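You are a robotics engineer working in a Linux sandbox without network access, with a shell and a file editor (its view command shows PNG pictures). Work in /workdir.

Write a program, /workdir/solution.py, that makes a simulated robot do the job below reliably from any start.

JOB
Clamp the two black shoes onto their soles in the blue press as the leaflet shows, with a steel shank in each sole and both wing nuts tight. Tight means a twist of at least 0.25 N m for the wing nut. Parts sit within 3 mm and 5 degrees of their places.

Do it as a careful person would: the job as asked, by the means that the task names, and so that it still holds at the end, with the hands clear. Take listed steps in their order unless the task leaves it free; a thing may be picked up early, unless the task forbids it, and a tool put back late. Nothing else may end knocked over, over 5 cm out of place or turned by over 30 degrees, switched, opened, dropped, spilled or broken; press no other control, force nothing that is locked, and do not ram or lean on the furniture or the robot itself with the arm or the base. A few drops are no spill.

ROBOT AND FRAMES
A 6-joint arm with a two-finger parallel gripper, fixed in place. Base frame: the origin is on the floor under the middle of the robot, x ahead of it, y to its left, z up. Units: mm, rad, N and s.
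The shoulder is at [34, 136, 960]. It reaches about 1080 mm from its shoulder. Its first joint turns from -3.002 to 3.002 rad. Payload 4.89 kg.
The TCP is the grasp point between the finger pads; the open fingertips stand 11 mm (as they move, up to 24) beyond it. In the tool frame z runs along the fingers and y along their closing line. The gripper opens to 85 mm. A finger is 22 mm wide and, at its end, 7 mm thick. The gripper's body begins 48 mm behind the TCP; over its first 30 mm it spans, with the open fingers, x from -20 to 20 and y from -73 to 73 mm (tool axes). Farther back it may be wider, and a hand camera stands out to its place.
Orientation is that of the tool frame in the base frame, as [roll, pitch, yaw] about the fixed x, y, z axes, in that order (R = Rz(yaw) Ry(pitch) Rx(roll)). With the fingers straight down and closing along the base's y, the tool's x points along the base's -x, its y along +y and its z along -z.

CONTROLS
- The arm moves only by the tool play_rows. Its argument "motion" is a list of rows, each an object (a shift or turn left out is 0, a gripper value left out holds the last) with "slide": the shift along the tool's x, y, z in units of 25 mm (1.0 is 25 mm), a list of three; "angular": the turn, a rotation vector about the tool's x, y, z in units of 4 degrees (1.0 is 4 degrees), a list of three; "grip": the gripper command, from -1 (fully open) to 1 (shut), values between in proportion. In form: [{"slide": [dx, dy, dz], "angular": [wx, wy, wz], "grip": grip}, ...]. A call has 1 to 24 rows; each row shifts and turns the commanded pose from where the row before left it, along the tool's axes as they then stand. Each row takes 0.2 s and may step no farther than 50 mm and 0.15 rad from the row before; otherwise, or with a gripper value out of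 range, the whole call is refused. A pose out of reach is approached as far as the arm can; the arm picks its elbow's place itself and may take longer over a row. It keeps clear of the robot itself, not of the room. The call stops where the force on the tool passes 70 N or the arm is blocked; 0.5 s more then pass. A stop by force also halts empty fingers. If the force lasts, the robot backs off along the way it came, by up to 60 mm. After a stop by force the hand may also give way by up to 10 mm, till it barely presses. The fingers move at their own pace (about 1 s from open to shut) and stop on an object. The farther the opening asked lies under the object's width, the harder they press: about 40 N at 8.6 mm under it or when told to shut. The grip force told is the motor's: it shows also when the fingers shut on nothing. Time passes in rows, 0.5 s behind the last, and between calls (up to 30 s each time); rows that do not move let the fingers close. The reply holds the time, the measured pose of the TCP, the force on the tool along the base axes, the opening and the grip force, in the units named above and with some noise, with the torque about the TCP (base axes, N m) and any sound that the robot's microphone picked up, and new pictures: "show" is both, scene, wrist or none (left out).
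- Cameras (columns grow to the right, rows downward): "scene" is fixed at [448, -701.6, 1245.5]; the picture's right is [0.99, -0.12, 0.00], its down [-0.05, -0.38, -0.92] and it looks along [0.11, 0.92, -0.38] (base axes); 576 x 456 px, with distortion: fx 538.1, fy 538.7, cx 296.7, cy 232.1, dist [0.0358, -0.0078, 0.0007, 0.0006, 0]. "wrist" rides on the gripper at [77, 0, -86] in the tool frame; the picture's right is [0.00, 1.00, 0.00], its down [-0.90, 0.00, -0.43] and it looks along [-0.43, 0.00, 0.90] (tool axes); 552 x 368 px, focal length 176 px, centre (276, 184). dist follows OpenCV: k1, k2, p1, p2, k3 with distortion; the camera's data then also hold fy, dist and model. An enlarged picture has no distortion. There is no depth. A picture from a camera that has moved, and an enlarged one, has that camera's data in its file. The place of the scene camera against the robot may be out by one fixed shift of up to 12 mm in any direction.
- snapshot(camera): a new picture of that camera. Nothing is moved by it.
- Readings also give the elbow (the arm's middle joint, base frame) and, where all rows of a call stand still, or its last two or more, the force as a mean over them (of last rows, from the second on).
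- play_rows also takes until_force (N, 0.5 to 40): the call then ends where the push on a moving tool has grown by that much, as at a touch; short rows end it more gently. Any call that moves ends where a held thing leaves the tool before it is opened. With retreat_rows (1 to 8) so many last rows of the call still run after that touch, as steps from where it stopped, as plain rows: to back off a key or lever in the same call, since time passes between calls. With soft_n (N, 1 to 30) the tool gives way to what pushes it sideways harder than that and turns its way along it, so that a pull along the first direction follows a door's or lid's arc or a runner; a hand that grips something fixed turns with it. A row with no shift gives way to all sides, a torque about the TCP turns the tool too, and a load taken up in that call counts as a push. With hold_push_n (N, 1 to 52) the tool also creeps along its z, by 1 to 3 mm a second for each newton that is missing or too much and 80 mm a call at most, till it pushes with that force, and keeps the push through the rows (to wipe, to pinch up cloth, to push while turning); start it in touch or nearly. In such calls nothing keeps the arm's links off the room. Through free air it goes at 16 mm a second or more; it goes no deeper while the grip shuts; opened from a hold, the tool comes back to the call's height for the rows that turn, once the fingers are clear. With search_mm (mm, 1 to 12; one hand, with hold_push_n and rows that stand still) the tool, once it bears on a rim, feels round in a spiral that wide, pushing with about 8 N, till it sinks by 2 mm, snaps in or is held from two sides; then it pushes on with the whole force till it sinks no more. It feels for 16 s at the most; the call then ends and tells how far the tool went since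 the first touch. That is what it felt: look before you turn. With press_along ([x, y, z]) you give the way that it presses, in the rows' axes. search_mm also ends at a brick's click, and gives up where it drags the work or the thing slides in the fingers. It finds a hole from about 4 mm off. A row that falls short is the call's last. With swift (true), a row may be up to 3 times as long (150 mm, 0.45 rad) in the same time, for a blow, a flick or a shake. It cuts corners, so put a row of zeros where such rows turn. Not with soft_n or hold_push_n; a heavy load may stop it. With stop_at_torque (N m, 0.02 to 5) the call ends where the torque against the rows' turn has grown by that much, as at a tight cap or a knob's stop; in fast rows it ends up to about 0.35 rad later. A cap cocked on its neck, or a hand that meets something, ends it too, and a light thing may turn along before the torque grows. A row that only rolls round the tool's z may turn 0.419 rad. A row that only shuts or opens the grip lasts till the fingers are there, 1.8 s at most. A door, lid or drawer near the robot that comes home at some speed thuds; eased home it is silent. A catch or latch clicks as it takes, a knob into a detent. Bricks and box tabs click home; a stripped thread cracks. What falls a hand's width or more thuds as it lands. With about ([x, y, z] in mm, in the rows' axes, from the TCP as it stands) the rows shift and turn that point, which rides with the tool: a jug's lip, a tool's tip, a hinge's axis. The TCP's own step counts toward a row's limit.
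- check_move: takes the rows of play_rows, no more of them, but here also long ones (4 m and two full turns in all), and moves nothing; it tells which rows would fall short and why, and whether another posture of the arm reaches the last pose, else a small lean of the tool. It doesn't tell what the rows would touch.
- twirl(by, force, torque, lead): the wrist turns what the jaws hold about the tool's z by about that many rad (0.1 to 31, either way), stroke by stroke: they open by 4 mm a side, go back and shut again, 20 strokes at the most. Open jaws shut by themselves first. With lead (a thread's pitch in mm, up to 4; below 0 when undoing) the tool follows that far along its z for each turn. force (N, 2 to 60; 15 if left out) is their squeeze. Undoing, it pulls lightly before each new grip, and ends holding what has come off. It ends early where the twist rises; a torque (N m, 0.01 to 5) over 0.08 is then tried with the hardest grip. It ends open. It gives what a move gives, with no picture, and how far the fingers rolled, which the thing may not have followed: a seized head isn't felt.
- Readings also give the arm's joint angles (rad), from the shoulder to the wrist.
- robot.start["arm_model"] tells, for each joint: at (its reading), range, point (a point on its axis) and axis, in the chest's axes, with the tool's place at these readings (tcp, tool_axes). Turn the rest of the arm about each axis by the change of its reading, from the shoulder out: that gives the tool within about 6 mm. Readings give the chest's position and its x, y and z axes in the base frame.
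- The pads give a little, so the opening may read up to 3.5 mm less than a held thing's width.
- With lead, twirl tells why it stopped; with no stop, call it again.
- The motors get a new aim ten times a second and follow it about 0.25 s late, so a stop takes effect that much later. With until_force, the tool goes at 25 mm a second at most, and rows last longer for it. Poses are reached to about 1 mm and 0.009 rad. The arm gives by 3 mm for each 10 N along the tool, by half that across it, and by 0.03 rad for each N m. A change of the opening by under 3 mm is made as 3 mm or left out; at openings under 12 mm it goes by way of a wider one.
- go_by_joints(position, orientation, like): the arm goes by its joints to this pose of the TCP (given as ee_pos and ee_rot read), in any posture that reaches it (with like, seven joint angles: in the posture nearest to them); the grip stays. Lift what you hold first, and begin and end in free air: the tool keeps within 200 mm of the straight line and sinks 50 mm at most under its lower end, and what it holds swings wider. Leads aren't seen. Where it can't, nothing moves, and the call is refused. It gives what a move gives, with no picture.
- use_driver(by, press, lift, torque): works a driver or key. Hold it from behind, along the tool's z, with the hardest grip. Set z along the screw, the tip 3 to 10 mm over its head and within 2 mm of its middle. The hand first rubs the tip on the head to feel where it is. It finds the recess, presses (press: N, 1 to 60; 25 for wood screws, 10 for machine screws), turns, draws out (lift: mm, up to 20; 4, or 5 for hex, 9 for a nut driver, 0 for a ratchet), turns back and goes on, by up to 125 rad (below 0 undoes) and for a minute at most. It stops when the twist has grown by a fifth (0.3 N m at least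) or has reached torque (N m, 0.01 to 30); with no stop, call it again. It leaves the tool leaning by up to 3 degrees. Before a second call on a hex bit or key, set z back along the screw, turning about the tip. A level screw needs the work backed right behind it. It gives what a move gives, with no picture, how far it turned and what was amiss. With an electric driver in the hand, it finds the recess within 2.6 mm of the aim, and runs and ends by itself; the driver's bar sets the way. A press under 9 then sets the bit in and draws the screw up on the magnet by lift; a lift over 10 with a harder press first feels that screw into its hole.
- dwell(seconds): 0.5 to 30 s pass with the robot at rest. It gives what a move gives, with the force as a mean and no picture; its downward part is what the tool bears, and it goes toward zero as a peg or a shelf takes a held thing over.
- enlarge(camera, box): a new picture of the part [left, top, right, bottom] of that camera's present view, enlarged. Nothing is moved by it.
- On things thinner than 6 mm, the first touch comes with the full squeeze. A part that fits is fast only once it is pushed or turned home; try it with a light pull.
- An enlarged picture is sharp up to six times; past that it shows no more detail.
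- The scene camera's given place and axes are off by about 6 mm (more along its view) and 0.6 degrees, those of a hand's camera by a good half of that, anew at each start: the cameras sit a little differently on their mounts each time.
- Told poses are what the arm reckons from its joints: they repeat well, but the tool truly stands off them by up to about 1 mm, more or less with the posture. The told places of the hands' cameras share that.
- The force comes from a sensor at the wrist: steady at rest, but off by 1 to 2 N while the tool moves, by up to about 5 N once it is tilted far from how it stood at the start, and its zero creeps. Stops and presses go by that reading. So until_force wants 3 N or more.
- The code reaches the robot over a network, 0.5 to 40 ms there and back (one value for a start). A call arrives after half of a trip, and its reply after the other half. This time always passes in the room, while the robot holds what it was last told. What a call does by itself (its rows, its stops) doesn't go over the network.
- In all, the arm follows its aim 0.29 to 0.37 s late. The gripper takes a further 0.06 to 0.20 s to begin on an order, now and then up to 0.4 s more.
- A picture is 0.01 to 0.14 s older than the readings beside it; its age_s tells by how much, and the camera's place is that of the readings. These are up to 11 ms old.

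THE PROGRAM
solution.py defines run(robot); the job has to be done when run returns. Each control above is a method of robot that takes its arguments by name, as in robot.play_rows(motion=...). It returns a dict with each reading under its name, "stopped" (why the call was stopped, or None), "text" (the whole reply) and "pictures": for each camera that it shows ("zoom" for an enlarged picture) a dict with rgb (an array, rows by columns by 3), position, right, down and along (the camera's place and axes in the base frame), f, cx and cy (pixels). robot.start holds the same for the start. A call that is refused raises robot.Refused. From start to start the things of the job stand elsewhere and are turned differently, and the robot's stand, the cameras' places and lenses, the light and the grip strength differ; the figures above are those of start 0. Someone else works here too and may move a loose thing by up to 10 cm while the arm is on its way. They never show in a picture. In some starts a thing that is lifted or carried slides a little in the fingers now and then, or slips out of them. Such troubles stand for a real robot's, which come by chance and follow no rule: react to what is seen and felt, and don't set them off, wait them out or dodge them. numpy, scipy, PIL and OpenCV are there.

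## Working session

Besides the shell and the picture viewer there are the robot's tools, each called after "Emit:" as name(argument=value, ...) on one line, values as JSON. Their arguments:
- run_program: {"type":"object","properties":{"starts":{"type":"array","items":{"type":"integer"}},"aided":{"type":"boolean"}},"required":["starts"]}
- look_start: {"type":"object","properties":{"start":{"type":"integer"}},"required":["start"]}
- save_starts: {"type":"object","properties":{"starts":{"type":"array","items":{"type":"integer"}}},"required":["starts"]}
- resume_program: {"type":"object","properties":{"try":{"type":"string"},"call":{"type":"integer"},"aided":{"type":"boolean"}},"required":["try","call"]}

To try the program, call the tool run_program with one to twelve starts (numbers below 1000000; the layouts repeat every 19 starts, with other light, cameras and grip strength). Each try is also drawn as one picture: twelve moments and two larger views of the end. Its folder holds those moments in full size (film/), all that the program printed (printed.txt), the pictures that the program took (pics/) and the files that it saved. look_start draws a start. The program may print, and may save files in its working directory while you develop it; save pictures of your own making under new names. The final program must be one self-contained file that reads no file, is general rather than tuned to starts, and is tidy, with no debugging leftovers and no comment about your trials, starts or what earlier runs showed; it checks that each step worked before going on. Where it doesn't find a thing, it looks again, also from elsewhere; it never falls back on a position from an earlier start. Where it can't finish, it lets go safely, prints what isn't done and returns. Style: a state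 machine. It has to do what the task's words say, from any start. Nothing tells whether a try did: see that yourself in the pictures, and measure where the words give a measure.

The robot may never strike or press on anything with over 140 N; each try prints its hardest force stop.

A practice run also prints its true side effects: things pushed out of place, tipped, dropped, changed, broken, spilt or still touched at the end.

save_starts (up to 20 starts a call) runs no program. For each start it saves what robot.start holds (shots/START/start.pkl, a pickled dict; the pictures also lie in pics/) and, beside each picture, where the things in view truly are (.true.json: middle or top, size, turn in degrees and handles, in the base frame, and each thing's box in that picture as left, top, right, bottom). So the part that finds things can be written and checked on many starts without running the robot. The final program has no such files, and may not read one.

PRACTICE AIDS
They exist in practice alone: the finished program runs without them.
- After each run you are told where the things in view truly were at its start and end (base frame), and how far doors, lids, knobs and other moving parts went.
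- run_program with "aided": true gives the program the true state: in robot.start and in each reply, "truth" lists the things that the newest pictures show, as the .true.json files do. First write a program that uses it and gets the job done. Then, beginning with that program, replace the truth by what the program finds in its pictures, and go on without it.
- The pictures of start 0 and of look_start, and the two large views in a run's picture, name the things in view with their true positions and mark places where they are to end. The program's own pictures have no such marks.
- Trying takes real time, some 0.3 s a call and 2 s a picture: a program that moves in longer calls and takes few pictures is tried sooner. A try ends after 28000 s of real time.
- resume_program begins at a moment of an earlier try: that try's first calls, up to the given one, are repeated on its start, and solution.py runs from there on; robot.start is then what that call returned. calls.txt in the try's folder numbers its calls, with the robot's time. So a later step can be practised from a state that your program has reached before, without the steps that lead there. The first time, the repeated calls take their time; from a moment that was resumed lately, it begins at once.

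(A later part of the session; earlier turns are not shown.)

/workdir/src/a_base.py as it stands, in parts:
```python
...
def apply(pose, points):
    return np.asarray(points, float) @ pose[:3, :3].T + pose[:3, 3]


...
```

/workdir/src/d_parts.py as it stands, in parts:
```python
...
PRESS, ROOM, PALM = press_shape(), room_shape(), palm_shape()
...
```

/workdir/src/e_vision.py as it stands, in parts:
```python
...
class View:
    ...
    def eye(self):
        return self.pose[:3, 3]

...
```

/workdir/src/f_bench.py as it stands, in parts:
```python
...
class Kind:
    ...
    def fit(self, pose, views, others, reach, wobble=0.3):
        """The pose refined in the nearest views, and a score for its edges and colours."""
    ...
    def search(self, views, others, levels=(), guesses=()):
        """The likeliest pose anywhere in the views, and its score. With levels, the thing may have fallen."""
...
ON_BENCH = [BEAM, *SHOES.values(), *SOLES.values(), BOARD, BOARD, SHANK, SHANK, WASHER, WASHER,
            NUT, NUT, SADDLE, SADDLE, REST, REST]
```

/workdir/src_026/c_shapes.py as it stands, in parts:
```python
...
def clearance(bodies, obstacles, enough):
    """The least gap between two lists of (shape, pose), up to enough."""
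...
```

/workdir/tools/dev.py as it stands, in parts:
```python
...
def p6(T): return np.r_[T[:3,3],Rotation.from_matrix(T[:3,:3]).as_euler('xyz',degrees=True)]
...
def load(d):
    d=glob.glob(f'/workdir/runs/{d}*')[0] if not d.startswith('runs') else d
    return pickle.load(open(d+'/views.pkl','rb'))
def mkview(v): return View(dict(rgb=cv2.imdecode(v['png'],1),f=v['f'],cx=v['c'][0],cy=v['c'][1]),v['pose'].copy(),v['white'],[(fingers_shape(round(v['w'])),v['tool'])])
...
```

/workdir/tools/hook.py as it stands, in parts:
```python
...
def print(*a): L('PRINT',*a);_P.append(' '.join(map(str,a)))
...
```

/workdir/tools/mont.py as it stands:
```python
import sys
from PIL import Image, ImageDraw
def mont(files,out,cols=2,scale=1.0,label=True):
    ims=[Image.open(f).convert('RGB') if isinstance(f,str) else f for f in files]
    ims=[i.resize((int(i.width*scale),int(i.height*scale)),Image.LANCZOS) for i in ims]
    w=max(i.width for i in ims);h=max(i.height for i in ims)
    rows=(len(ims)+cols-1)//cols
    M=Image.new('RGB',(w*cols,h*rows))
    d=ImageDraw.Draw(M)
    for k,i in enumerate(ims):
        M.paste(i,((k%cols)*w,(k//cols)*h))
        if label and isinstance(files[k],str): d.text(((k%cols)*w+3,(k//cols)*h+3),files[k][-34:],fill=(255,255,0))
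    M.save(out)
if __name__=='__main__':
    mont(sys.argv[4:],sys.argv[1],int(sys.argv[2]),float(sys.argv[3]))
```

```bash
cd /workdir && cat src/i_job.py; cat tools/hook.py; cat tools/mk.sh tools/tr.sh tools/lg.sh tools/ed.py tools/pl.py
```

```text
# ---------------------------------------------------------------- the job

SIDES = {1: "left ", -1: "right ", 0: ""}
# The leaflet's steps, each a kind of thing and the side of the press that it goes to.
STEPS = [(SOLES[1], 1), (SOLES[-1], -1), (SHANK, 1), (SHANK, -1), (SHOES[1], 1), (SHOES[-1], -1),
         (SADDLE, 1), (SADDLE, -1), (BEAM, 0), (WASHER, 1), (WASHER, -1), (NUT, 1), (NUT, -1)]
SURVEY_LINES = (55, 125, -20)
MOST_TROUBLES, MOST_ERRANDS = 15, 12

State = enum.Enum("State", "CALIBRATE SURVEY SEARCH CHOOSE FETCH PLACE CHECK NUDGE THREAD RUN_DOWN TIGHTEN "
                           "RECOVER FINISH DONE")


def sits_well(kind, miss):
    """Whether a thing that misses its target by this pose needs no more moving."""
    if kind is NUT:
        return np.linalg.norm(miss[:2, 3]) < 4 and abs(miss[2, 3] + 5) < 9 and tilt_of(miss) < 12
    rise = np.max(np.abs(miss[2, :2]) * np.ptp(kind.shape.bounds, axis=0)[:2])
    level = rise < (1.6 if kind in STEEL else 6) and miss[2, 2] > 0
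    straight = abs(yaw_of(miss)) < 3.5 or kind is WASHER
    return level and straight and np.linalg.norm(miss[:3, 3]) < 2.2


class Job:
    """The state machine. Each state is a method that returns the next state."""

    def __init__(self, robot):
        self.robot, self.worker = robot, Worker(robot)
        self.arm, self.planner, self.things = self.worker.arm, self.worker.planner, self.worker.things
        self.placed, self.snug, self.tight = {}, set(), set()
        self.handled = []
        self.errand = self.step = None
        self.calibrated = False
        self.progress = self.troubles = self.surveys = self.errands = 0

    def run(self):
        state = State.CALIBRATE
        while state is not State.DONE:
            try:
                state = getattr(self, state.name.lower())()
            except (Retry, self.robot.Refused) as trouble:
                print(f"{state.name}: {trouble}")
                self.note(trouble, state)
                state = State.RECOVER if self.troubles < MOST_TROUBLES else State.FINISH

    def note(self, trouble, state):
        """Counts the trouble against the step and the grasp. A fall casts doubt on the uppermost parts."""
        self.troubles += 1
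        if isinstance(trouble, Dropped):
            for sides in ((1, 0), (-1, 0)):
                self.handled += [thing for (_, side), thing in self.placed.items() if side in sides][-1:]
        elif state in (State.FETCH, State.PLACE):
            self.planner.failures[self.errand.grasp] += 1

    # ---- states

    def calibrate(self):
        self.worker.find_bench()
        self.calibrated = True
        return State.SURVEY

    def survey(self):
        """Looks for the missing things all along the bench, each time from another line."""
        missing = [thing for thing in self.things if thing.pose is None]
        line = SURVEY_LINES[self.surveys]
        self.surveys += 1
        self.worker.survey(missing, line, self.levels() if missing != self.things else ())
        return State.SEARCH

    def search(self):
        for thing in self.things:
            if thing.hint is not None:
                self.worker.look_for(thing, self.levels())
        return State.CHOOSE

    def choose(self):
        """Plans the leaflet's next step, or an errand that makes it possible."""
        if self.slack_nuts():
            return State.RUN_DOWN
        step = next((step for step in STEPS if step not in self.placed), None)
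        if step is None:
            return State.TIGHTEN
        target, (kind, _) = self.target_of(*step), step
        spare = sorted((thing for thing in self.loose() if thing.kind is kind),
                       key=lambda thing: apart(thing.pose, target.poses[0])[0])
        if spare and sits_well(kind, target.miss(spare[0])):
            self.finish_step(step, spare[0])
            return State.CHOOSE
        missing = any(thing.kind is kind and thing.pose is None for thing in self.things)
        if missing and self.surveys < len(SURVEY_LINES):
            return State.SURVEY
        self.errands += 1
        if not spare or self.errands > MOST_ERRANDS:
            return State.FINISH
        thing, miss = spare[0], target.miss(spare[0])
        if kind is SHANK and np.all(np.abs(miss[:3, 3]) < [12, 1.5, 3]) and self.errands % 3:
            self.errand = Errand(thing, None, target, thing.pose @ inv(miss), thing.pose @ inv(miss), 0)
            return State.NUDGE
        self.errand = self.plan(thing, target)
        self.step = step if self.errand.target is target else None
        return State.FETCH

    def fetch(self):
        self.handled.append(self.errand.thing)
        self.worker.take(self.errand.thing, self.errand.grasp)
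        return State.PLACE

    def place(self):
        errand = self.errand
        self.worker.set_down(errand.target, errand.goal)
        if self.step and errand.thing.kind is NUT:
            return State.THREAD
        errand.thing.pose = errand.outcome
        self.worker.let_go(errand.target.opening)
        return State.CHECK

    def check(self):
        """Measures how the things that were handled or may have been hit lie now."""
        while self.handled:
            thing = self.handled.pop()
            if thing.pose is not None and thing not in self.handled:
                self.worker.inspect(thing)
        return State.SEARCH

    def nudge(self):
        self.handled.append(self.errand.thing)
        self.worker.nudge(self.errand.thing, self.errand.goal)
        return State.CHECK

    def thread(self):
        self.worker.start_thread(self.errand.thing, self.seat(self.step[1]))
        self.finish_step(self.step, self.errand.thing)
        return State.RUN_DOWN

    def run_down(self):
        for side in self.slack_nuts():
            self.handled = [self.placed[NUT, side]]
            self.worker.run_down(self.placed[NUT, side], self.seat(side))
            self.handled = []
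            self.snug.add(side)
        return State.CHOOSE

    def tighten(self):
        """Tightens the nuts in turn, and the first once more, which the second may have eased."""
        for side in (-1, 1, -1):
            self.handled = [self.placed[NUT, side]]
            self.tight.discard(side)
            borne = self.worker.tighten(self.placed[NUT, side], self.seat(side))
            print(f"the {SIDES[side]}wing nut bears {borne:.2f} N m")
            if borne < LEAST_TORQUE:
                self.snug.discard(side)
                raise Retry("a wing nut is not tight")
            self.tight.add(side)
        return State.FINISH

    def recover(self):
        """Frees the hand. What was being handled no longer counts as placed until it is seen to be."""
        if not self.calibrated:
            self.worker.step_aside(self.troubles)
            return State.CALIBRATE
        self.placed = {step: thing for step, thing in self.placed.items() if thing not in self.handled}
        self.worker.free_hand()
        return State.CHECK

    def finish(self):
        with contextlib.suppress(Retry, self.robot.Refused):
            self.worker.free_hand()
        self.arm.move(shift(z=max(0, 300 - self.arm.aim[2, 3])) @ self.arm.aim)
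        undone = [f"the {SIDES[side]}{kind.name} is not in place" for kind, side in STEPS if (kind, side) not in self.placed]
        undone += [f"the {SIDES[side]}wing nut is not tight" for side in (1, -1) if side not in self.tight]
        print("Not done: " + "; ".join(undone) if undone else "Done.")
        return State.DONE

    # ---- what goes where

    def finish_step(self, step, thing):
        self.placed[step] = thing
        if len(self.placed) > self.progress:
            self.progress = len(self.placed)
            self.troubles = self.surveys = self.errands = 0
            self.planner.failures.clear()

    def slack_nuts(self):
        return [side for kind, side in self.placed if kind is NUT and side not in self.snug]

    def loose(self):
        return [thing for thing in self.things if thing.pose is not None and thing not in self.placed.values()]

    def levels(self):
        """The heights of the surfaces on which a fallen thing may lie."""
        return (0, PAD_TOP - 2, BEAM_TOP) if self.progress > STEPS.index((BEAM, 0)) else (0, PAD_TOP - 2)

    def seat(self, side):
        return shift(STUD_X, side * STUD_Y, BEAM_TOP + 2)

    def target_of(self, kind, side):
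        if kind.name == "sole":
            return Target([shift(0, side * SOLE_Y, PAD_TOP)], GUIDE_HEIGHT)
        if kind is SHANK or kind.name == "shoe":
            sole = self.placed[SOLES[side], side].pose
            sole = flat(*sole[:2, 3], PAD_TOP, yaw_of(sole))
            if kind is SHANK:
                return Target(kind.twins(sole @ shift(*RECESS * [1, side, 1])), 2, drop=5)
            return Target([sole @ shift(z=SOLE_FLOOR)], 7)
        if kind is SADDLE:
            hole = apply(self.placed[SHOES[side], side].pose, LAST_HOLE)
            return Target([shift(*hole - [SADDLE_PIN_X, 0, SADDLE_BAR_Z])], 18,
                          marks=[[SADDLE_PIN_X, 0, 0]], tight=True)
        if kind is BEAM:
            return Target(kind.twins(flat(STUD_X, 0, BEAM_TOP - 9, 90)), STUD_TOP - COLLAR_TOP, tight=True)
        if kind is WASHER:
            return Target(kind.twins(self.seat(side) @ shift(z=-2)), 17, drop=5, marks=[[0, 0, 0]], tight=True)
        on_tip = flat(STUD_X, side * STUD_Y, STUD_TOP - 5, 90 + HUB_FLAT)
        return Target(kind.twins(on_tip), 5, marks=[[0, 0, 0]], tight=True, headings=(0, 180))

    def rolled_onto_rest(self, thing):
        """A target from which a saddle or the beam, held on its side, rights itself on a free rest."""
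        half_width, bottom = thing.shape.bounds[1, 1], SADDLE_BAR_Z if thing.kind is SADDLE else thing.shape.bounds[0, 2]
        rests = [rest for rest in self.loose() if rest.kind is REST]
        poses, outcomes = [], []
        for rest, yaw, x, side in itertools.product(rests, (0, 180), (0, 9), (1, -1)):
            edge = shift(0, side * half_width, bottom)
            upright = rest.pose @ flat(0, 0, REST_TOP - bottom, yaw) @ shift(x)
            rolled = upright @ edge @ turn(EX, -45 * side) @ inv(edge)
            if clearance([(thing.shape, rolled), (thing.shape, upright)], self.planner.obstacles(thing, rest), 4) >= 4:
                poses.append(rolled)
                outcomes.append(upright)
        return Target(poses, opening=70, outcomes=outcomes)

    def rolled_onto_bench(self, thing):
        """A target from which a fallen thing, let go aslant, tips into a better posture."""
        roll = np.degrees(np.arctan2(*thing.pose[2, 1:3]))
        rolls = [(np.sign(roll) * 34, 0)] if abs(roll) < 150 else [(130, 90), (-130, -90)]
        poses, outcomes = [], []
        for aslant, tipped in rolls:
            aslant, tipped = (grounded(thing.shape, turn(EX, angle)) for angle in (aslant, tipped))
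            for spot in self.planner.free_spots(thing, tipped, self.planner.obstacles(thing)):
                poses.append(spot @ aslant)
                outcomes.append(spot @ tipped)
        return Target(poses, outcomes=outcomes, opening=55, makeshift=True)

    def plan(self, thing, target):
        """The errand that brings the thing to the target, or one that clears the way for it."""
        planner, loose = self.planner, self.loose()
        if tilt_of(thing.pose) > 45:
            on_rest = thing.kind in (SADDLE, BEAM) and tilt_of(thing.pose) < 150
            target = self.rolled_onto_rest(thing) if on_rest else self.rolled_onto_bench(thing)

        def options():
            for load in planner.loads_on(thing):
                if load in loose:
                    yield planner.errand(load, planner.parking(load))
            yield planner.errand(thing, target)
            yield planner.errand(thing, planner.stopover(thing, target))
            for other in planner.neighbours(thing, 60):
                if other in loose and planner.errand(thing, target, without=other):
                    yield planner.errand(other, planner.parking(other))
            aside = planner.parking(thing)
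            yield planner.errand(thing, aside)
            for other in planner.neighbours(thing, 60):
                if other in loose and planner.errand(thing, aside, without=other):
                    yield planner.errand(other, planner.parking(other))

        errand = next(filter(None, options()), None)
        if errand is None:
            thing.lose(thing.pose)
            raise Retry(f"the {thing.name} cannot be taken as it lies")
        return errand


def run(robot):
    Job(robot).run()


# ---- development hooks
import pickle,time,os,traceback,sys
np.set_printoptions(precision=1,suppress=True,linewidth=200)
_f=open('log.txt','w');_t0=time.process_time();_V=[];_F=[];_W=[None];_depth=[0];_truth=[None];_calls=[0]
import builtins
def L(*a): builtins.print(f'{_calls[0]:3d}',*a,file=_f,flush=True)
def p6(T): return None if T is None else ' '.join(f'{x:.1f}' for x in np.r_[T[:3,3],Rotation.from_matrix(T[:3,:3]).as_euler('xyz',degrees=True)])
def tp6(T): return p6(T@turn(EY,180))
_KEY={'sole':'gum','shoe':'black','saddle':'press saddle'}
def terr(shape,T):
    k=[k for k in ON_BENCH if k.shape is shape]
    if not _truth[0] or not k or T is None: return ''
    k=k[0];F=_W[0].arm.frame;c=apply(T,shape.bounds.mean(0))
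    tr=[(c-apply(inv(F),t['centre']),wrap(yaw_of(F@T)-t['yaw'],k.period or 1e-3),t['tilt']) for t in _truth[0] if _KEY.get(k.name,k.name) in t['name'] and 'tilt' in t]
    if not tr: return ''
    e=min(tr,key=lambda e:np.linalg.norm(e[0]));return f'| err {e[0]} {e[1]:.1f} tilt {e[2]}'
_seen={}
def _changes(truth):
    w=_W[0];F=inv(w.arm.frame)
    for t in truth:
        if 'centre' not in t: continue
        old=_seen.setdefault(t['name'],[]);c=np.array(t['centre'],float)
        if any(np.linalg.norm(c-o)<3 for o in old): continue
        old.append(c)
        if _calls[0]>36 and not (w.held and _KEY.get(w.held.name,w.held.name) in t['name']): L('  NEWPOS',t['name'],apply(F,c),round(wrap(t.get('yaw',0)+yaw_of(F))),t.get('tilt'))
CHAOS={}
_chaos=[False];_dropped=collections.Counter()
_tr=Worker.travel
def _travel(w,*a,**k):
    if w.held and _dropped[w.held]<1 and _rng.random()<CHAOS.get(w.held.name,0): _chaos[0]=True;_dropped[w.held]+=1
    try: return _tr(w,*a,**k)
    finally: _chaos[0]=False
Worker.travel=_travel
_lf=Worker.look_for
def _look_for(w,th,*a):
    h=th.hint;_lf(w,th,*a);F=inv(w.arm.frame)
    tr=[(apply(F,t['centre']),t) for t in _truth[0] or [] if _KEY.get(th.name,th.name) in t['name'] and 'tilt' in t]
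    c,t=min(tr,key=lambda x:np.linalg.norm((x[0]-h[:3,3])[:2]),default=(None,None))
    L('SOUGHT',th.name,h[:3,3].round().astype(int),'true',None if t is None else (c.round().astype(int).tolist(),t['tilt']),'NOT FOUND' if th.pose is None else f'found {tilt_of(th.pose):.0f} '+terr(th.shape,th.pose).split('tilt')[0])
Worker.look_for=_look_for
class Spy:
    def __init__(s,r):
        global _rng;_rng=np.random.default_rng(int(np.sum(r.start['pictures']['wrist']['rgb'],dtype=np.int64)));s.r=r;s.start=r.start;s.Refused=r.Refused
    def __getattr__(s,n):
        def call(**k):
            drop=n=='play_rows' and _chaos[0]
            if drop:
                _chaos[0]=False;rows=k['motion'];i=_rng.integers(len(rows));rows=[dict(x) for x in rows[:min(i+3,18)]];i=min(i,len(rows)-1)
                rows[i]['grip']=grip_value(_W[0].arm.opening+9);k=dict(motion=rows+[{},{},{},{'grip':1},{}])
            r=getattr(s.r,n)(**k);_calls[0]+=1
            if drop: r['stopped']='CHAOS: the held thing left the tool'
            if r.get('truth'):
                _truth[0]=r['truth'];_changes(r['truth'])
            m=k.get('motion',[])
            if 'ee_pos' in r and _W[0] and (r['stopped'] or len(k)>1 or n!='play_rows' or (m and list(m[0])==['grip'])):
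                a=_W[0].arm;old=a.reading;a.reading=r
                L('  ',n[:4],{x:y for x,y in k.items() if x!='motion'} or '',tp6(a.pose),'w',r['width'],'ff',r['finger_force'],'F',a.force,'M',np.round(a.torque,2).tolist(),(r['stopped'] or '').replace('the force on the tool changed by','dF')[:90],
                  *[l for l in r['text'].split('\n') if l.split(':')[0] not in s.start and not l.startswith(('mean force','stopped','joints allow'))])
                a.reading=old
            return r
        return call
def _wrap(c,n,after):
    f=getattr(c,n)
    def g(*a,**k):
        _depth[0]+=1
        try: r=f(*a,**k)
        finally: _depth[0]-=1
        if _depth[0]==0: after(n,r,*a,**k)
        return r
    setattr(c,n,g)
def _fit(n,r,shape,name,views):
    ids=[getattr(v,'id',-1) for v in views]
    if r[0] is not None: _F.append((name,[k.shape for k in ON_BENCH].index(shape) if name!='press' else -1,r[0],ids))
    if n!='fit' and (n!='polish' or r[1]<.6): L(f'  #{len(_F)-1}',n,name,'v',ids[-1:],p6(r[0]),f's={r[1]:.2f}',terr(shape,r[0]))
for _n in ('fit','polish','settle'): _wrap(Kind,_n,lambda n,r,k,pose,views,*a,**kw:_fit(n,r,k.shape,k.name,views))
_wrap(Kind,'search',lambda n,r,k,views,*a,**kw:_fit(n,r,k.shape,k.name,views))
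_look=Worker.look
def _l(w,*a,**k):
    v=_look(w,*a,**k);v.id=len(_V)
    _V.append(dict(png=cv2.imencode('.png',v.rgb.astype(np.uint8))[1],f=v.focal,c=v.centre+.5,pose=v.pose,white=v.white,tool=w.arm.pose,w=w.arm.opening,things=[t.pose for t in w.things],truth=_truth[0],frame=w.arm.frame,mount=w.mount,call=_calls[0],in_hand=w.in_hand));return v
Worker.look=_l
_mh=Worker.has_slid
def _m(w,*a,**k):
    th=w.held;_depth[0]+=1
    try: r=_mh(w,*a,**k)
    finally: _depth[0]-=1
    class v: id=len(_V)-1
    d=w.debug
    _fit(('SLID ' if r else 'held ')+f'{d[1]:.2f} {d[2]:.1f} ['+p6(d[3])+']',(w.arm.pose@w.in_hand,d[0]),th.shape,th.kind.name,[v]);return r
Worker.has_slid=_m
_tk=Worker.take
def _t(w,thing,grasp,*a,**k):
    L('TAKE',thing.kind.name,p6(thing.pose),'tool',tp6(thing.pose@grasp.pose),'w',grasp.width,f'cpu {time.process_time()-_t0:.0f}');return _tk(w,thing,grasp,*a,**k)
Worker.take=_t
_wi=Worker.__init__
def _i(w,r): _wi(w,r);_W[0]=w
Worker.__init__=_i
_ri=Retry.__init__
def _r(s,*a): L('RETRY',*a);_ri(s,*a)
Retry.__init__=_r
for _s in State:
    if hasattr(Job,_s.name.lower()):
        def _g(j,f=getattr(Job,_s.name.lower()),n=_s.name):
            L('==',n,f'cpu {time.process_time()-_t0:.0f}',(p6(j.errand.goal)+' tool '+tp6(j.errand.goal@j.errand.grasp.pose)) if n=='PLACE' else '');return f(j)
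        setattr(Job,_s.name.lower(),_g)
_print=print;_P=[]
def print(*a): L('PRINT',*a);_P.append(' '.join(map(str,a)))
_run=run
def run(robot):
    try: _run(Spy(robot))
    except Exception: L(traceback.format_exc());print(traceback.format_exc()[-100:])
    L(f'cpu {time.process_time()-_t0:.0f}');_print(len(_P),_P[-1][:100])
    pickle.dump((_V,_F),open('views.pkl','wb'))
cd /workdir; cat src/*.py tools/hook.py > solution.py; echo "$1" >> solution.py; cd /tmp && python3 - <<'E'
import ast,builtins,pickle
src=open('/workdir/solution.py').read();G={};exec(src,G)
import symtable
def walk(t):
    for s in t.get_symbols():
        if s.is_global() and s.is_referenced() and s.get_name() not in G and not hasattr(builtins,s.get_name()) and t.get_name()!='top': print('UNDEFINED',s.get_name(),t.get_name())
    for c in t.get_children(): walk(c)
walk(symtable.symtable(src,'s','exec'))
class R:
    start=pickle.load(open('/workdir/shots/0/start.pkl','rb'));Refused=KeyError
    def snapshot(s,camera): return s.start
    def play_rows(s,**k): raise SystemExit('smoke ok')
G['run'](R())
E
# tr.sh RUNNUMBER : the troubles of each start
for d in /workdir/runs/$1*; do echo -n "${d##*start}: "; grep -E "SOUGHT|RETRY|Error|PRINT (the|Not|Done)|thud|crack" $d/log.txt | grep -v 'has slipped' | sed -E 's/ RETRY//; s/ SOUGHT//; s/\| err//; s/ the (left|right) wing nut bears//; s/ N m//; s/^( ?[0-9]+) .*(thud|crack).*/\1 \2/; s/ PRINT//; s/; the commanded.*//; s/ the / /g' | tr -s ' ' | cut -c1-100 | awk '{k=$0; sub(/^ ?[0-9]+/,"",k); if(k!=p) printf "%s;",$0; else printf "+"; p=k}'; echo; done
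# lg.sh RUN [from to]  : overview, or all lines of these calls
f=$(ls -d /workdir/runs/$1* | head -1)/log.txt
if [ -z "$2" ]; then grep -E "TAKE|SOUGHT|RETRY|SLID|NEWPOS|Error|PRINT (the|Not|Done)" $f | grep -vE "NEWPOS.*(flap|last|rest|board|leaflet)" | sed -E 's/ tool .*//; s/TAKE ([a-z ]+) (-?[0-9]+)\.[0-9] (-?[0-9]+)\.[0-9] (-?[0-9]+).*/TAKE \1 \2 \3 \4/; s/ v \[.*s=/ s=/; s/; the commanded.*//' | cut -c1-120 | tr -s ' ' | tr '\n' ';'; echo
else awk -v a=$2 -v b=$3 '$1>=a && $1<=b' $f | sed -E "s/\{'until_force': ([0-9]+)\}/uf\1/; s/stopped in row ([0-9]+): dF.*/STOP\1/; s/-0\.0\b/0/g" | tr -s ' ' | cut -c1-${4:-150}; fi
import glob
def sub(f,a,b,n=1):
    f=glob.glob(f'/workdir/src/{f}_*.py')[0] if len(f)==1 else f
    s=open(f).read();assert a in s,(f,a);open(f,'w').write(s.replace(a,b,n))
def between(f,a,b,new):
    f=glob.glob(f'/workdir/src/{f}_*.py')[0] if len(f)==1 else f
    s=open(f).read();i=s.index(a);j=s.index(b,i+1) if b else len(s);open(f,'w').write(s[:i]+new+s[j:])
# pl.py : plans the first saddle errand for all surveyed layouts, with soles, shanks and shoes put away
exec(open('/workdir/tools/dev.py').read())
from multiprocessing import Pool
D=pickle.load(open('/workdir/survey.pkl','rb'))
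def one(s):
    class R: start=pickle.load(open(f'/workdir/shots/{s}/start.pkl','rb'))
    j=Job(R);a=j.arm;a.frame=D[s]['frame']
    for t,p in zip(j.things,pickle.load(open(f'/workdir/v/poses{s}.pkl','rb'))): t.pose=p
    out=[];t0=time.time()
    for step in STEPS:
        tg=j.target_of(*step);sp=[t for t in j.loose() if t.kind is step[0]]
        if not sp: out.append('none');continue
        t=min(sp,key=lambda t:apart(t.pose,tg.poses[0])[0])
        for n in range(5):
            old=t.pose
            try: e=j.plan(t,tg)
            except Retry: out.append(f'FAIL {t.name} {p6(old).round()}');t.pose=tg.poses[0];break
            if e.target is not tg or e.grasp.cost>12:
                q=lambda T:'%d,%d,%d'%tuple(p6(T@turn(EY,180))[3:].round())
                tip=apply(e.grasp.pose,[0,0,18])
                out.append(f"{e.thing.name[:4]}{'' if e.target is tg else 'ROLL' if e.target.opening else 'PARK'} x{tip[0]:.0f} {q(e.thing.pose@e.grasp.pose)}>{e.goal[1,3]:.0f} {q(e.goal@e.grasp.pose)}")
            e.thing.pose=e.outcome
            if e.target is tg: break
        j.placed[step]=t
    return f'{s} {time.time()-t0:.0f}s '+' | '.join(out)
print('\n'.join(Pool(2).map(one,list(map(int,sys.argv[1:])) or range(19))))
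```

```bash
cd /workdir && cat tools/dev.py tools/sv.py; ls runs | tail -15; nproc; free -g; df -h . | tail -1
```

```text
import glob,pickle,json,sys,time
from PIL import Image
sys.path.insert(0,'/workdir/tools')
from mont import mont
for f in sorted(glob.glob('/workdir/src/*.py')): exec(compile(open(f).read(),f,'exec'))
np.set_printoptions(precision=2,suppress=True,linewidth=200)
def p6(T): return np.r_[T[:3,3],Rotation.from_matrix(T[:3,:3]).as_euler('xyz',degrees=True)]
def loadpics(d):
    out=[]
    for f in sorted(glob.glob(d+'/pics/*zoom.png')):
        p=json.load(open(f[:-3]+'json'));p['rgb']=np.array(Image.open(f).convert('RGB'));out.append(p)
    return out
def overlay(view,items,scale=1.5,crop=True,size=None,gamma=.75,others=()):
    P=[view.project(apply(T,view.edges_of(S,T,others)[0][:,0])) for S,T in items]
    P=np.concatenate(P) if P else np.zeros((0,2))
    lo,hi=np.zeros(2),view.size.astype(float)
    if crop and len(P): lo=np.maximum(P.min(0)-15,0);hi=np.minimum(P.max(0)+15,view.size)
    if size: scale=min(size[0]/(hi-lo)[0],size[1]/(hi-lo)[1])
    M=np.array([[scale,0,-lo[0]*scale],[0,scale,-lo[1]*scale]])
    im=cv2.warpAffine((255*(view.rgb/255)**gamma).astype(np.uint8),M,tuple(((hi-lo)*scale).astype(int)),flags=cv2.INTER_CUBIC)
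    for p in (P-lo)*scale: cv2.circle(im,tuple(np.round(p*4).astype(int)),3,(0,255,0),-1,cv2.LINE_AA,2)
    return im
def show(ims,cols=1,out='/workdir/v/a.png'): mont([Image.fromarray(i) for i in ims],out,cols)
def gridview(view,T,xr,yr,z,s,grid=10,axes=(0,1,2)):
    xs=np.arange(xr[0],xr[1],1/s);ys=np.arange(yr[1],yr[0],-1/s)
    X,Y=np.meshgrid(xs,ys);P=np.zeros(X.shape+(3,));P[...,axes[0]]=X;P[...,axes[1]]=Y;P[...,axes[2]]=z
    im=np.clip(sample(view.rgb,view.project(apply(T,P)),cv2.INTER_CUBIC),0,255)
    if not grid: return im
    im=(255*(im/255.)**.75).astype(np.uint8)
    for x in range(int(np.ceil(xr[0]/grid))*grid,xr[1],grid):
        for y in range(int(np.ceil(yr[0]/grid))*grid,yr[1],grid):
            c=(int(round((x-xr[0])*s)),int(round((yr[1]-y)*s)));cv2.circle(im,c,1 if x and y else 2,(0,255,255),-1)
        if x%(2*grid)==0: cv2.putText(im,str(x),(int((x-xr[0])*s)-8,10),0,.35,(255,0,0))
    for y in range(int(np.ceil(yr[0]/grid))*grid,yr[1],grid):
        cv2.putText(im,str(y),(0,int((yr[1]-y)*s)+3),0,.35,(255,0,0))
    return im
def fitshape(build,x0,sig,views,reach=(3,2,1,1),kin=0.3,others=()):
    """build(x)->list of polylines/edges array (N,4,3) of fixed N + Shape for visibility"""
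    x0=np.array(x0,float);n=len(x0);x=np.r_[x0,np.zeros(3*len(views))];x0=x.copy();sig=np.r_[np.broadcast_to(sig,n),[kin]*3*len(views)]
    for r in reach:
      for it in range(3):
        global along
        old=along;counts=[]
        def rec(a,b,s):
            p=old(a,b,s);counts.append(len(p));return p
        along=rec;S=build(x[:n]);var=[]
        for k in range(n):
            itc=iter(counts)
            def rep(a,b,s):
                c=next(itc);return a+(b-a)*((np.arange(c)+.5)/c)[:,None]
            along=rep;xx=x[:n].copy();xx[k]+=1e-3*sig[k];var.append(build(xx).points)
        along=old
        A=[];B=[];W=[]
        for i,v in enumerate(views):
            e,_=v.edges_of(S,np.eye(4),others)
            if len(e)<3: continue
            key={p.tobytes():j for j,p in enumerate(S.points)};idx=[key[p.tobytes()] for p in e[:,0]]
            px,nr=v.trace(e,inv(v.pose));sc=v.focal/np.linalg.norm(e[:,0].mean(0)-v.eye);w=max(.8,r*sc/2)
            o,s,cr=v.crossings(px,nr,2.5*w);ww=cr*np.sqrt(s)*np.exp(-.5*(o/w)**2);j=ww.argmax(1);o=o[np.arange(len(j)),j];ww=ww.max(1);ww=ww/(ww+.3)
            J=np.zeros((len(e),len(x)))
            for k in range(n): J[:,k]=1e3*((v.project(var[k][idx])-px)*nr).sum(1)
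            for k in range(3): J[:,n+3*i+k]=((v.project(e[:,0]+np.eye(3)[k]*kin)-px)*nr).sum(1)
            A.append(J);B.append(o);W.append(ww)
        A,B,W=map(np.concatenate,(A,B,W))
        st=np.linalg.solve((A.T*W)@A+np.eye(len(x))*2,A.T@(W*B)-2*(x-x0)/sig)*sig
        x+=st
        for i,v in enumerate(views): v.pose[:3,3]-=st[n+3*i:n+3*i+3]
    print('rms px',np.sqrt((W*B*B).sum()/W.sum()),'w',W.mean(),'kin',np.abs(x[n:]).max())
    return x[:n]
def getv(*names):
    V=pickle.load(open('/workdir/views.pkl','rb'));return [View(V[n][0],inv(V[n][1])@told_pose(V[n][0])@V[n][2]) for n in names]
def logs():
    out={}
    for f in glob.glob('/workdir/runs/00[89]_*/log.pkl')+glob.glob('/workdir/runs/010_*/log.pkl'): out[int(f.split('start')[1].split('/')[0])]=f
    return dict(sorted(out.items()))
def load(d):
    d=glob.glob(f'/workdir/runs/{d}*')[0] if not d.startswith('runs') else d
    return pickle.load(open(d+'/views.pkl','rb'))
def mkview(v): return View(dict(rgb=cv2.imdecode(v['png'],1),f=v['f'],cx=v['c'][0],cy=v['c'][1]),v['pose'].copy(),v['white'],[(fingers_shape(round(v['w'])),v['tool'])])
def planner_at(run,vi):
    V,F=load(run);v=V[vi];d=glob.glob(f'/workdir/runs/{run}*')[0]
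    class R: start=pickle.load(open(f'/workdir/shots/{int(d.split("start")[1])%19}/start.pkl','rb'))
    j=Job(R);a=j.arm;a.frame=v['frame'];a.aim=v['tool'];T=a.frame@a.aim
    a.reading=dict(R.start,ee_pos=T[:3,3],ee_rot=Rotation.from_matrix(T[:3,:3]).as_euler('xyz'),width=v['w'])
    q=a.kinematics.solve(T)
    if q is not None: a.reading['joint angles']=q
    for t,p in zip(j.things,v['things']): t.pose=p
    j.worker.mount=v['mount']
    return j
# sv.py RUN cols width items..   item: N (fit number), vN (plain view), N:V (fit N drawn in view V), aV (all things in view V)
exec(open('/workdir/tools/dev.py').read())
V,F=load(sys.argv[1]);cols=int(sys.argv[2]);w=int(sys.argv[3]);ims=[]
for a in sys.argv[4:]:
    if a[0]=='v': vi=int(a[1:]);it=[]
    elif a[0]=='a': vi=int(a[1:]);it=[(k.shape,T) for k,T in zip(ON_BENCH,V[vi]['things']) if T is not None]
    else:
        n,si,T,ids=F[int(a.split(':')[0])];vi=int(a.split(':')[1]) if ':' in a else ids[-1];it=[(ON_BENCH[si].shape if si>=0 else PRESS,T)]
    im=overlay(mkview(V[vi]),it,w/552,crop=False);cv2.putText(im,a,(3,12),0,.45,(255,255,0));ims.append(im)
show(ims,cols)
026_start97
026_start98
026_start99
027_start114
027_start115
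027_start117
027_start120
027_start121
027_start124
027_start125
027_start126
027_start128
027_start129
027_start131
027_start132
2
               total        used        free      shared  buff/cache   available
Mem:               3           0           3           0           0           3
Swap:              0           0           0
/dev/vda        252G  5.0G   77G   7% /
```

```bash
cd /workdir && grep -h SOUGHT runs/027*/log.txt | grep -E "shank|washer" | cut -c1-130 | head -50
```

```text
264 SOUGHT shank [-57 157 161] true ([-70, 213, 13], 19) found 20 | err [-0.5 -0.3 -1.2] 0.4 
300 SOUGHT shank [-71 211  12] true ([-62, 209, 12], 22) found 0 | err [123.4  42.7  -6.8] -0.1 
314 SOUGHT shank [93 95 20] true ([-30, 53, 28], 0) found 8 | err [166.9  30.2  -5.8] 88.2 
328 SOUGHT shank [137  83  21] true ([-30, 53, 28], 0) found 12 | err [ 166.5 -130.7   -5.1] 88.0 
342 SOUGHT shank [136 -78  22] true ([-30, 53, 28], 0) found 15 | err [ 166.9 -134.7   -5.5] -87.5 
356 SOUGHT shank [136 -82  21] true ([-30, 53, 28], 0) found 76 | err [ 161.8 -134.   -11.8] -88.9 
370 SOUGHT shank [131 -81  16] true ([-30, 53, 28], 0) found 73 | err [ 162.  -168.1  -11.2] -89.8 
384 SOUGHT shank [ 131 -115   17] true ([-30, 53, 28], 0) found 75 | err [ 151.5 -153.5   15.3] 86.5 
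398 SOUGHT shank [ 120 -101   43] true ([-30, 53, 28], 0) found 75 | err [155.1 -94.2 -21.1] 89.8 
412 SOUGHT shank [124 -42   7] true ([-30, 53, 28], 0) found 74 | err [ 163.7 -110.3  -17.6] 87.9 
426 SOUGHT shank [132 -58  10] true ([-30, 53, 28], 0) found 33 | err [154.2 -28.6   0.2] 90.0 
440 SOUGHT shank [123  24  27] true ([-30, 53, 28], 0) found 10 | err [12.  42.9 -8. ] -0.2 
458 SOUGHT shank [-46  84 179] true ([-30, 53, 27], 0) found 3 | err [-7.  42.7 -5.3] 0.1 
472 SOUGHT shank [-37  95  21] true ([-30, 53, 27], 0) found 0 | err [-88.2 -68.1  -4.5] -89.9 
517 SOUGHT shank [-117    3   22] true ([-30, 53, 27], 0) found 0 | err [-88.3 -97.3  -3.1] -90.0 
531 SOUGHT shank [-119  -45   23] true ([-30, 53, 27], 0) found 0 | err [ -88.2 -116.2   -5.8] -90.0 
560 SOUGHT shank [-117  -68   33] true ([-30, 53, 27], 0) found 0 | err [-88.3 -47.5  -4.6] -89.9 
577 SOUGHT shank [-119    5   21] true ([-30, 53, 27], 0) found 4 | err [-87.7  10.8  -4.6] -89.7 
610 SOUGHT shank [-117   68   25] true ([-30, 53, 27], 0) found 38 | err [-89.4   5.9   5.6] -89.7 
624 SOUGHT shank [-119   59   32] true ([-30, 53, 27], 0) found 34 | err [-88.6  10.9  -6.7] 89.9 
638 SOUGHT shank [-118   64   19] true ([-30, 53, 27], 0) found 17 | err [-88.   11.3  -2.2] 89.7 
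876 SOUGHT washer [ -19 -116  185] true ([-21, 116, 139], 0) found 19 | err [140.6  57.    6.3] 0.0 
893 SOUGHT washer [120 173 144] true ([-21, 116, 139], 0) NOT FOUND
926 SOUGHT washer [ -43 -553  148] true ([-568, -296, -739], 180) NOT FOUND
959 SOUGHT washer [185  50 127] true ([-21, 116, 139], 0) found 9 | err [181.7 -73.8  15.4] -0.0 
973 SOUGHT washer [161  42 153] true ([-21, 116, 139], 0) found 10 | err [180.4 -77.   15.5] 0.0 
990 SOUGHT washer [160  39 153] true ([-21, 116, 139], 0) found 0 | err [197.  -48.4   2. ] 0.0 
1004 SOUGHT washer [176  68 140] true ([-21, 116, 139], 0) found 1 | err [198.3 -49.1  -0. ] -0.0 
1018 SOUGHT washer [178  67 138] true ([-21, 116, 139], 0) found 11 | err [182.8 -73.9  14. ] 0.0 
1032 SOUGHT washer [162  42 152] true ([-21, 116, 139], 0) found 16 | err [181.4 -76.9  15.5] -0.0 
1046 SOUGHT washer [161  39 153] true ([-21, 116, 139], 0) found 34 | err [207.4 -57.2  -8.4] -0.0 
1060 SOUGHT washer [187  59 129] true ([-21, 116, 139], 0) found 31 | err [203.  -55.6  -4.9] 0.0 
1074 SOUGHT washer [182  60 133] true ([-21, 116, 139], 0) found 8 | err [192.2 -68.7   4. ] 0.0 
1088 SOUGHT washer [171  48 142] true ([-21, 116, 139], 0) found 0 | err [193.2 -74.6   7.3] -0.0 
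1106 SOUGHT washer [172  42 145] true ([-21, 116, 139], 0) found 8 | err [196.6 -68.6  -1.2] 0.0 
165 SOUGHT shank [-106 -233   83] true ([-108, -242, 19], 0) found 0 | err [-0.2  0.2 -0.2] -0.5 
246 SOUGHT shank [-69 224  83] true ([-75, 277, 9], 0) found 0 | err [-0.1  0.1 -0.2] 0.1 
193 SOUGHT shank [-67 -87 177] true ([-93, -150, 13], 19) found 18 | err [-0.1  0.1 -0.5] -0.0 
268 SOUGHT shank [-109  407   48] true ([-109, 405, 19], 0) found 2 | err [-0.4 -0.2 -0.4] 0.5 
507 SOUGHT washer [ -79 -258  103] true ([-115, -320, 9], 0) found 0 | err [-0.1  0.5  0.1] -0.0 
551 SOUGHT washer [ -20 -116  143] true ([-20, -117, 139], 0) found 0 | err [ 0.4  0.4 -0.3] 0.0 
```

```bash
cd /workdir && cat > tools/ph.py <<'E'
exec(open('/workdir/tools/dev.py').read())
import re
for d in sorted(glob.glob('runs/027*')):
    try: V,F=load(d)
    except Exception as e: continue
    first=[mkview(v) for v in V[:7]]
    for l in open(d+'/log.txt'):
        m=re.search(r'#(\d+) search (shank|washer|wing nut) .* s=([0-9.]+) (.*)',l)
        if not m or int(l.split()[0])<40: continue
        n,si,T,ids=F[int(m[1])];k=ON_BENCH[si]
        if n!=m[2]: continue
        ob=[(PRESS,np.eye(4)),(ROOM,np.eye(4))]
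        p,s=k.fit(T,first,ob,1.5)
        oth=ob+[(kk.shape,t) for kk,t in zip(ON_BENCH,V[ids[-1]]['things']) if t is not None]
        c=min(clearance([(k.shape,T)],oth,20),apply(T,k.shape.points)[:,2].min())
        print(d[-3:],l.split()[0],n,p6(T).round().astype(int),m[3],f'bg {s:.2f} clr {c:.1f}',m[4][6:30])
E
python3 tools/ph.py | cut -c1-120 | head -90
```

```text
115 78 wing nut [-58 240  10  78 -19  99] 0.72 bg 0.13 clr -2.3 [ 0.  -0.6  1.3] 1.2 til
115 84 wing nut [-59 240  10  87 -22  98] 0.64 bg 0.15 clr -0.7 [-1.1 -0.3 -0.7] 0.2 til
115 258 shank [-70 212  12 -10  15  50] 0.88 bg 0.08 clr -4.6 [-0.7 -0.3  0.2] 0.3 til
115 264 shank [-70 212  11 -13  15  50] 0.91 bg 0.07 clr -3.1 [-0.5 -0.3 -1.2] 0.4 til
115 294 shank [125 109  17  24   1  94] 0.69 bg 0.54 clr -1.8 [155.4  56.6  -9.9] -86.
115 300 shank [93 95 20  0  0  0] 0.74 bg 0.53 clr -1.6 [123.4  42.7  -6.8] -0.1
115 308 shank [ 83  95  23 -19  -1   0] 0.72 bg 0.63 clr -1.0 [113.4  42.6  -3.9] -0.5
115 314 shank [137  83  21  -6   5  88] 0.70 bg 0.64 clr -4.6 [166.9  30.2  -5.8] 88.2
115 322 shank [135 -74  16  -2 -10  92] 0.76 bg 0.62 clr -5.9 [ 165.  -127.4  -10.7] -
115 328 shank [136 -78  22   8   9  88] 0.74 bg 0.44 clr -5.3 [ 166.5 -130.7   -5.1] 8
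115 336 shank [135 -84  11  12   4  89] 0.82 bg 0.58 clr -7.0 [ 165.2 -136.3  -16.2] 8
115 342 shank [136 -82  21  12  -8  92] 0.71 bg 0.61 clr -5.7 [ 166.9 -134.7   -5.5] -
115 350 shank [135 -76  10   9  -3  91] 0.70 bg 0.58 clr -7.0 [ 165.4 -129.1  -17.3] -
115 356 shank [131 -81  16  76  -3  91] 0.83 bg 0.67 clr -0.2 [ 161.8 -134.   -11.8] -
115 364 shank [ 128 -102    9   76   -3   91] 0.95 bg 0.70 clr -0.4 [ 159.1 -154.4  -18.9] -
115 370 shank [ 131 -115   17   73    0   90] 0.91 bg 0.52 clr 0.8 [ 162.  -168.1  -11.2] -
115 378 shank [ 127 -111   13   77   12   87] 0.96 bg 0.71 clr -0.7 [ 158.1 -164.   -14.6] 8
115 384 shank [ 120 -101   43   74   12   86] 0.80 bg 0.58 clr 7.4 [ 151.5 -153.5   15.3] 8
115 392 shank [ 126 -109   16   75   12   87] 0.97 bg 0.72 clr 0.8 [ 157.  -162.1  -12.1] 8
115 398 shank [124 -42   7  75   1  90] 0.94 bg 0.00 clr -1.5 [155.1 -94.2 -21.1] 89.8
115 406 shank [129 -57   8  75   1  89] 0.93 bg 0.73 clr -1.0 [ 159.8 -109.6  -20.2] 8
115 412 shank [132 -58  10  74   5  88] 0.89 bg 0.78 clr -3.7 [ 163.7 -110.3  -17.6] 8
115 420 shank [128 -40   9  77   4  89] 0.97 bg 0.77 clr -0.2 [158.9 -93.  -18.5] 89.2
115 426 shank [123  24  27  33  -1  90] 0.63 bg 0.55 clr 3.9 [154.2 -28.6   0.2] 90.0
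115 434 shank [-41  95  20  -2   2   0] 0.74 bg 0.37 clr -2.8 [-11.2  42.6  -7.3] 0.4 
115 440 shank [-18  96  19  10  -1   0] 0.49 bg 0.57 clr -2.7 [12.  42.9 -8. ] -0.2 ti
117 66 wing nut [ 70 255   7   0   0 145] 0.66 bg 0.63 clr -0.7 [-0.7  0.3  0.4] 0.2 til
117 72 wing nut [ 70 255   6  -1   1 145] 0.58 bg 0.63 clr -1.3 [-0.7  0.2 -0.2] 0.3 til
117 97 wing nut [ 13 310   0  -1   0  39] 0.76 bg 0.03 clr 0.1 [-0.  -0.2 -0.2] 0.2 til
117 103 wing nut [ 12 310   0   0   0  39] 0.62 bg 0.03 clr 0.2 [-0.2  0.  -0.1] 0.2 til
117 452 shank [-43  95  24  -1   5   1] 0.51 bg 0.27 clr -1.0 [-12.4  42.   -1.6] 1.5 
117 458 shank [-37  95  21  -3   0   0] 0.64 bg 0.31 clr -1.6 [-7.  42.7 -5.3] 0.1 til
117 466 shank [-117  -70   27    0    0   90] 0.85 bg 0.15 clr -3.1 [ -87.3 -123.     0.6] -
117 472 shank [-118  -15   21    0    0   90] 0.72 bg 0.14 clr -2.3 [-88.2 -68.1  -4.5] -89.
117 511 shank [-119  -52   34    0    0   90] 0.51 bg 0.04 clr 0.6 [ -89.1 -105.     8.1] 8
117 517 shank [-119  -45   23    0    0   90] 0.65 bg 0.14 clr -2.2 [-88.3 -97.3  -3.1] -90.
117 525 shank [-119  -48   28    0    0   90] 0.62 bg 0.14 clr -1.9 [ -88.7 -100.9    1.6] -
117 531 shank [-118  -63   20    0    0   90] 0.68 bg 0.22 clr -2.2 [ -88.2 -116.2   -5.8] -
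117 554 shank [-119  -54   34    0    0   89] 0.60 bg 0.04 clr 0.6 [ -89.1 -107.     8.1] 8
117 560 shank [-119    5   21    0    0   90] 0.73 bg 0.11 clr -2.2 [-88.3 -47.5  -4.6] -89.
117 571 shank [-84  96  20  -1   0   0] 0.78 bg 0.42 clr -1.7 [-53.8  42.9  -5.8] 0.0 
117 577 shank [-118   63   21   -3    3   90] 0.59 bg 0.23 clr -2.7 [-87.7  10.8  -4.6] -89.
117 604 shank [-119   71   28   -2    3   90] 0.68 bg 0.05 clr -1.7 [-88.9  18.1   2. ] 89.8
117 610 shank [-119   59   32  -38   -5   90] 0.48 bg 0.12 clr -0.5 [-89.4   5.9   5.6] -89.
117 618 shank [-119   42   28    0    0   90] 0.74 bg 0.12 clr -1.5 [-89.2 -11.    2.5] 89.7
117 624 shank [-118   64   19  -34    1   90] 0.51 bg 0.65 clr -2.4 [-88.6  10.9  -6.7] 89.9
117 632 shank [-120   53   35    0    0   90] 0.80 bg 0.14 clr 1.2 [-89.3  -0.1   9.2] -89.
117 638 shank [-118   64   24  -15    6   90] 0.63 bg 0.38 clr -2.6 [-88.   11.3  -2.2] 89.7
120 870 washer [124 127   5  -7 -10   1] 0.54 bg 0.44 clr -7.1 [ 144.8   10.7 -132.5] 0
120 876 washer [120 173 144  -7 -17   2] 0.48 bg 0.19 clr 20.0 [140.6  57.    6.3] 0.0 
120 887 washer [128 138 125  -2   8  -1] 0.43 bg 0.25 clr 20.0 [148.5  22.  -12.3] 0.0 
120 893 washer [123 133 133  -3  14   0] 0.35 bg 0.28 clr 20.0 [144.1  17.   -5. ] 0.0 
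120 914 washer [ -43 -553  148   -5   10    1] 0.55 bg 0.52 clr 20.0 [ -22.2 -669.5   10.7] -
120 920 washer [ -73 -560  142   -6  -13    1] 0.50 bg 0.14 clr 20.0 [ -52.8 -676.     4. ] -
120 926 washer [ -84 -545  132    0   -6    0] 0.35 bg 0.05 clr 20.0 [ -63.6 -661.1   -6. ] -
120 947 washer [185  50 127  -5  27   2] 0.63 bg 0.62 clr -12.2 [205.8 -66.5 -11.3] -0.0
120 953 washer [184  48 128   7  29  14] 0.63 bg 0.47 clr -10.6 [204.9 -67.7  -9.6] 0.0 
120 959 washer [161  42 153  -6   8   0] 0.61 bg 0.43 clr 20.0 [181.7 -73.8  15.4] -0.0
120 967 washer [170  36 156  -8  23  -2] 0.53 bg 0.00 clr 13.3 [190.9 -79.9  18.1] 0.0 
120 973 washer [160  39 153  -7   7  -2] 0.55 bg 0.39 clr 20.0 [180.4 -77.   15.5] 0.0 
120 984 washer [191  59 125   0   0   0] 0.61 bg 0.47 clr -17.3 [211.6 -56.9 -13. ] -0.0
120 990 washer [176  68 140   0   0   0] 0.71 bg 0.35 clr 2.1 [197.  -48.4   2. ] 0.0 
120 998 washer [186  58 122   6  11   1] 0.63 bg 0.54 clr -15.0 [207.  -58.4 -16. ] 0.0 
120 1004 washer [178  67 138   0   1   0] 0.54 bg 0.33 clr 0.0 [198.3 -49.1  -0. ] -0.0
120 1012 washer [185  49 135   0   0   0] 0.53 bg 0.46 clr -7.6 [205.4 -67.3  -3. ] 0.0 
120 1018 washer [162  42 152  -8   7  -2] 0.57 bg 0.46 clr 19.5 [182.8 -73.9  14. ] 0.0 
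120 1026 washer [167  37 156 -12  17  -2] 0.53 bg 0.00 clr 15.9 [188.3 -78.6  18.5] 0.0 
120 1032 washer [161  39 153 -13  10  -5] 0.58 bg 0.39 clr 20.0 [181.4 -76.9  15.5] -0.0
120 1040 washer [187  45 131   0   0   0] 0.56 bg 0.45 clr -11.6 [208.  -71.   -6.9] 0.0 
120 1046 washer [187  59 129   5 -34  -1] 0.50 bg 0.46 clr -6.7 [207.4 -57.2  -8.4] -0.0
120 1054 washer [184  48 135   0   0   0] 0.54 bg 0.46 clr -7.0 [205.1 -67.8  -2.2] 0.0 
120 1060 washer [182  60 133 -30  -5  -2] 0.75 bg 0.42 clr -6.3 [203.  -55.6  -4.9] 0.0 
120 1068 washer [188  50 129   0   0   0] 0.60 bg 0.59 clr -13.2 [209.  -65.8  -8.6] -0.0
120 1074 washer [171  48 142   4   7   1] 0.46 bg 0.41 clr 6.9 [192.2 -68.7   4. ] 0.0 
120 1082 washer [191  51 127  -1 -18   2] 0.61 bg 0.62 clr -14.0 [211.5 -65.5 -10.3] 0.0 
120 1088 washer [172  42 145   0   0   0] 0.63 bg 0.34 clr 7.8 [193.2 -74.6   7.3] -0.0
120 1100 washer [186  45 132   0   0   0] 0.53 bg 0.48 clr -10.4 [207.1 -70.8  -6.1] -0.0
120 1106 washer [176  48 137   4   7   1] 0.50 bg 0.41 clr 0.7 [196.6 -68.6  -1.2] 0.0 
125 159 shank [-108 -242   18    0    0   85] 0.95 bg 0.96 clr 10.4 [-0.2  0.4 -0.1] -0.5 ti
125 165 shank [-108 -242   18    0    0   85] 0.88 bg 0.96 clr 10.4 [-0.2  0.2 -0.2] -0.5 ti
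125 240 shank [-75 277   7   0   0  55] 0.97 bg 0.14 clr -2.3 [ 0.1  0.2 -1.2] 0.2 til
125 246 shank [-75 277   8   0   0  55] 0.93 bg 0.16 clr -1.2 [-0.1  0.1 -0.2] 0.1 til
128 58 wing nut [ 90 269   7   0   0  79] 0.75 bg 0.30 clr 0.2 [-1.4 -0.1  0.1] 0.2 til
128 64 wing nut [ 90 269   8   0   0  79] 0.61 bg 0.30 clr 0.9 [-1.5 -0.1  0.8] 0.4 til
128 89 wing nut [117 445   0   0   0   6] 0.80 bg 0.04 clr 0.4 [-0.5 -0.7 -0.7] 0.1 til
128 95 wing nut [117 445   1   0  -1   6] 0.74 bg 0.04 clr 0.5 [-0.4 -0.6 -0.5] -0.4 ti
131 106 wing nut [  60 -179    1    0    0    1] 0.72 bg 0.01 clr 0.7 [ 0.5 -0.   0.4] -0.2 ti
131 112 wing nut [  60 -179    0    0    0 -179] 0.67 bg 0.01 clr -0.5 [ 0.3 -0.1 -0.8] -0.3 ti
131 187 shank [ -92 -149   12   -3  -18   69] 0.95 bg 0.05 clr 0.4 [0.1 0.5 0.3] -0.2 tilt 
131 193 shank [ -93 -150   11    4  -18   69] 0.92 bg 0.05 clr -0.4 [-0.1  0.1 -0.5] -0.0 ti
```

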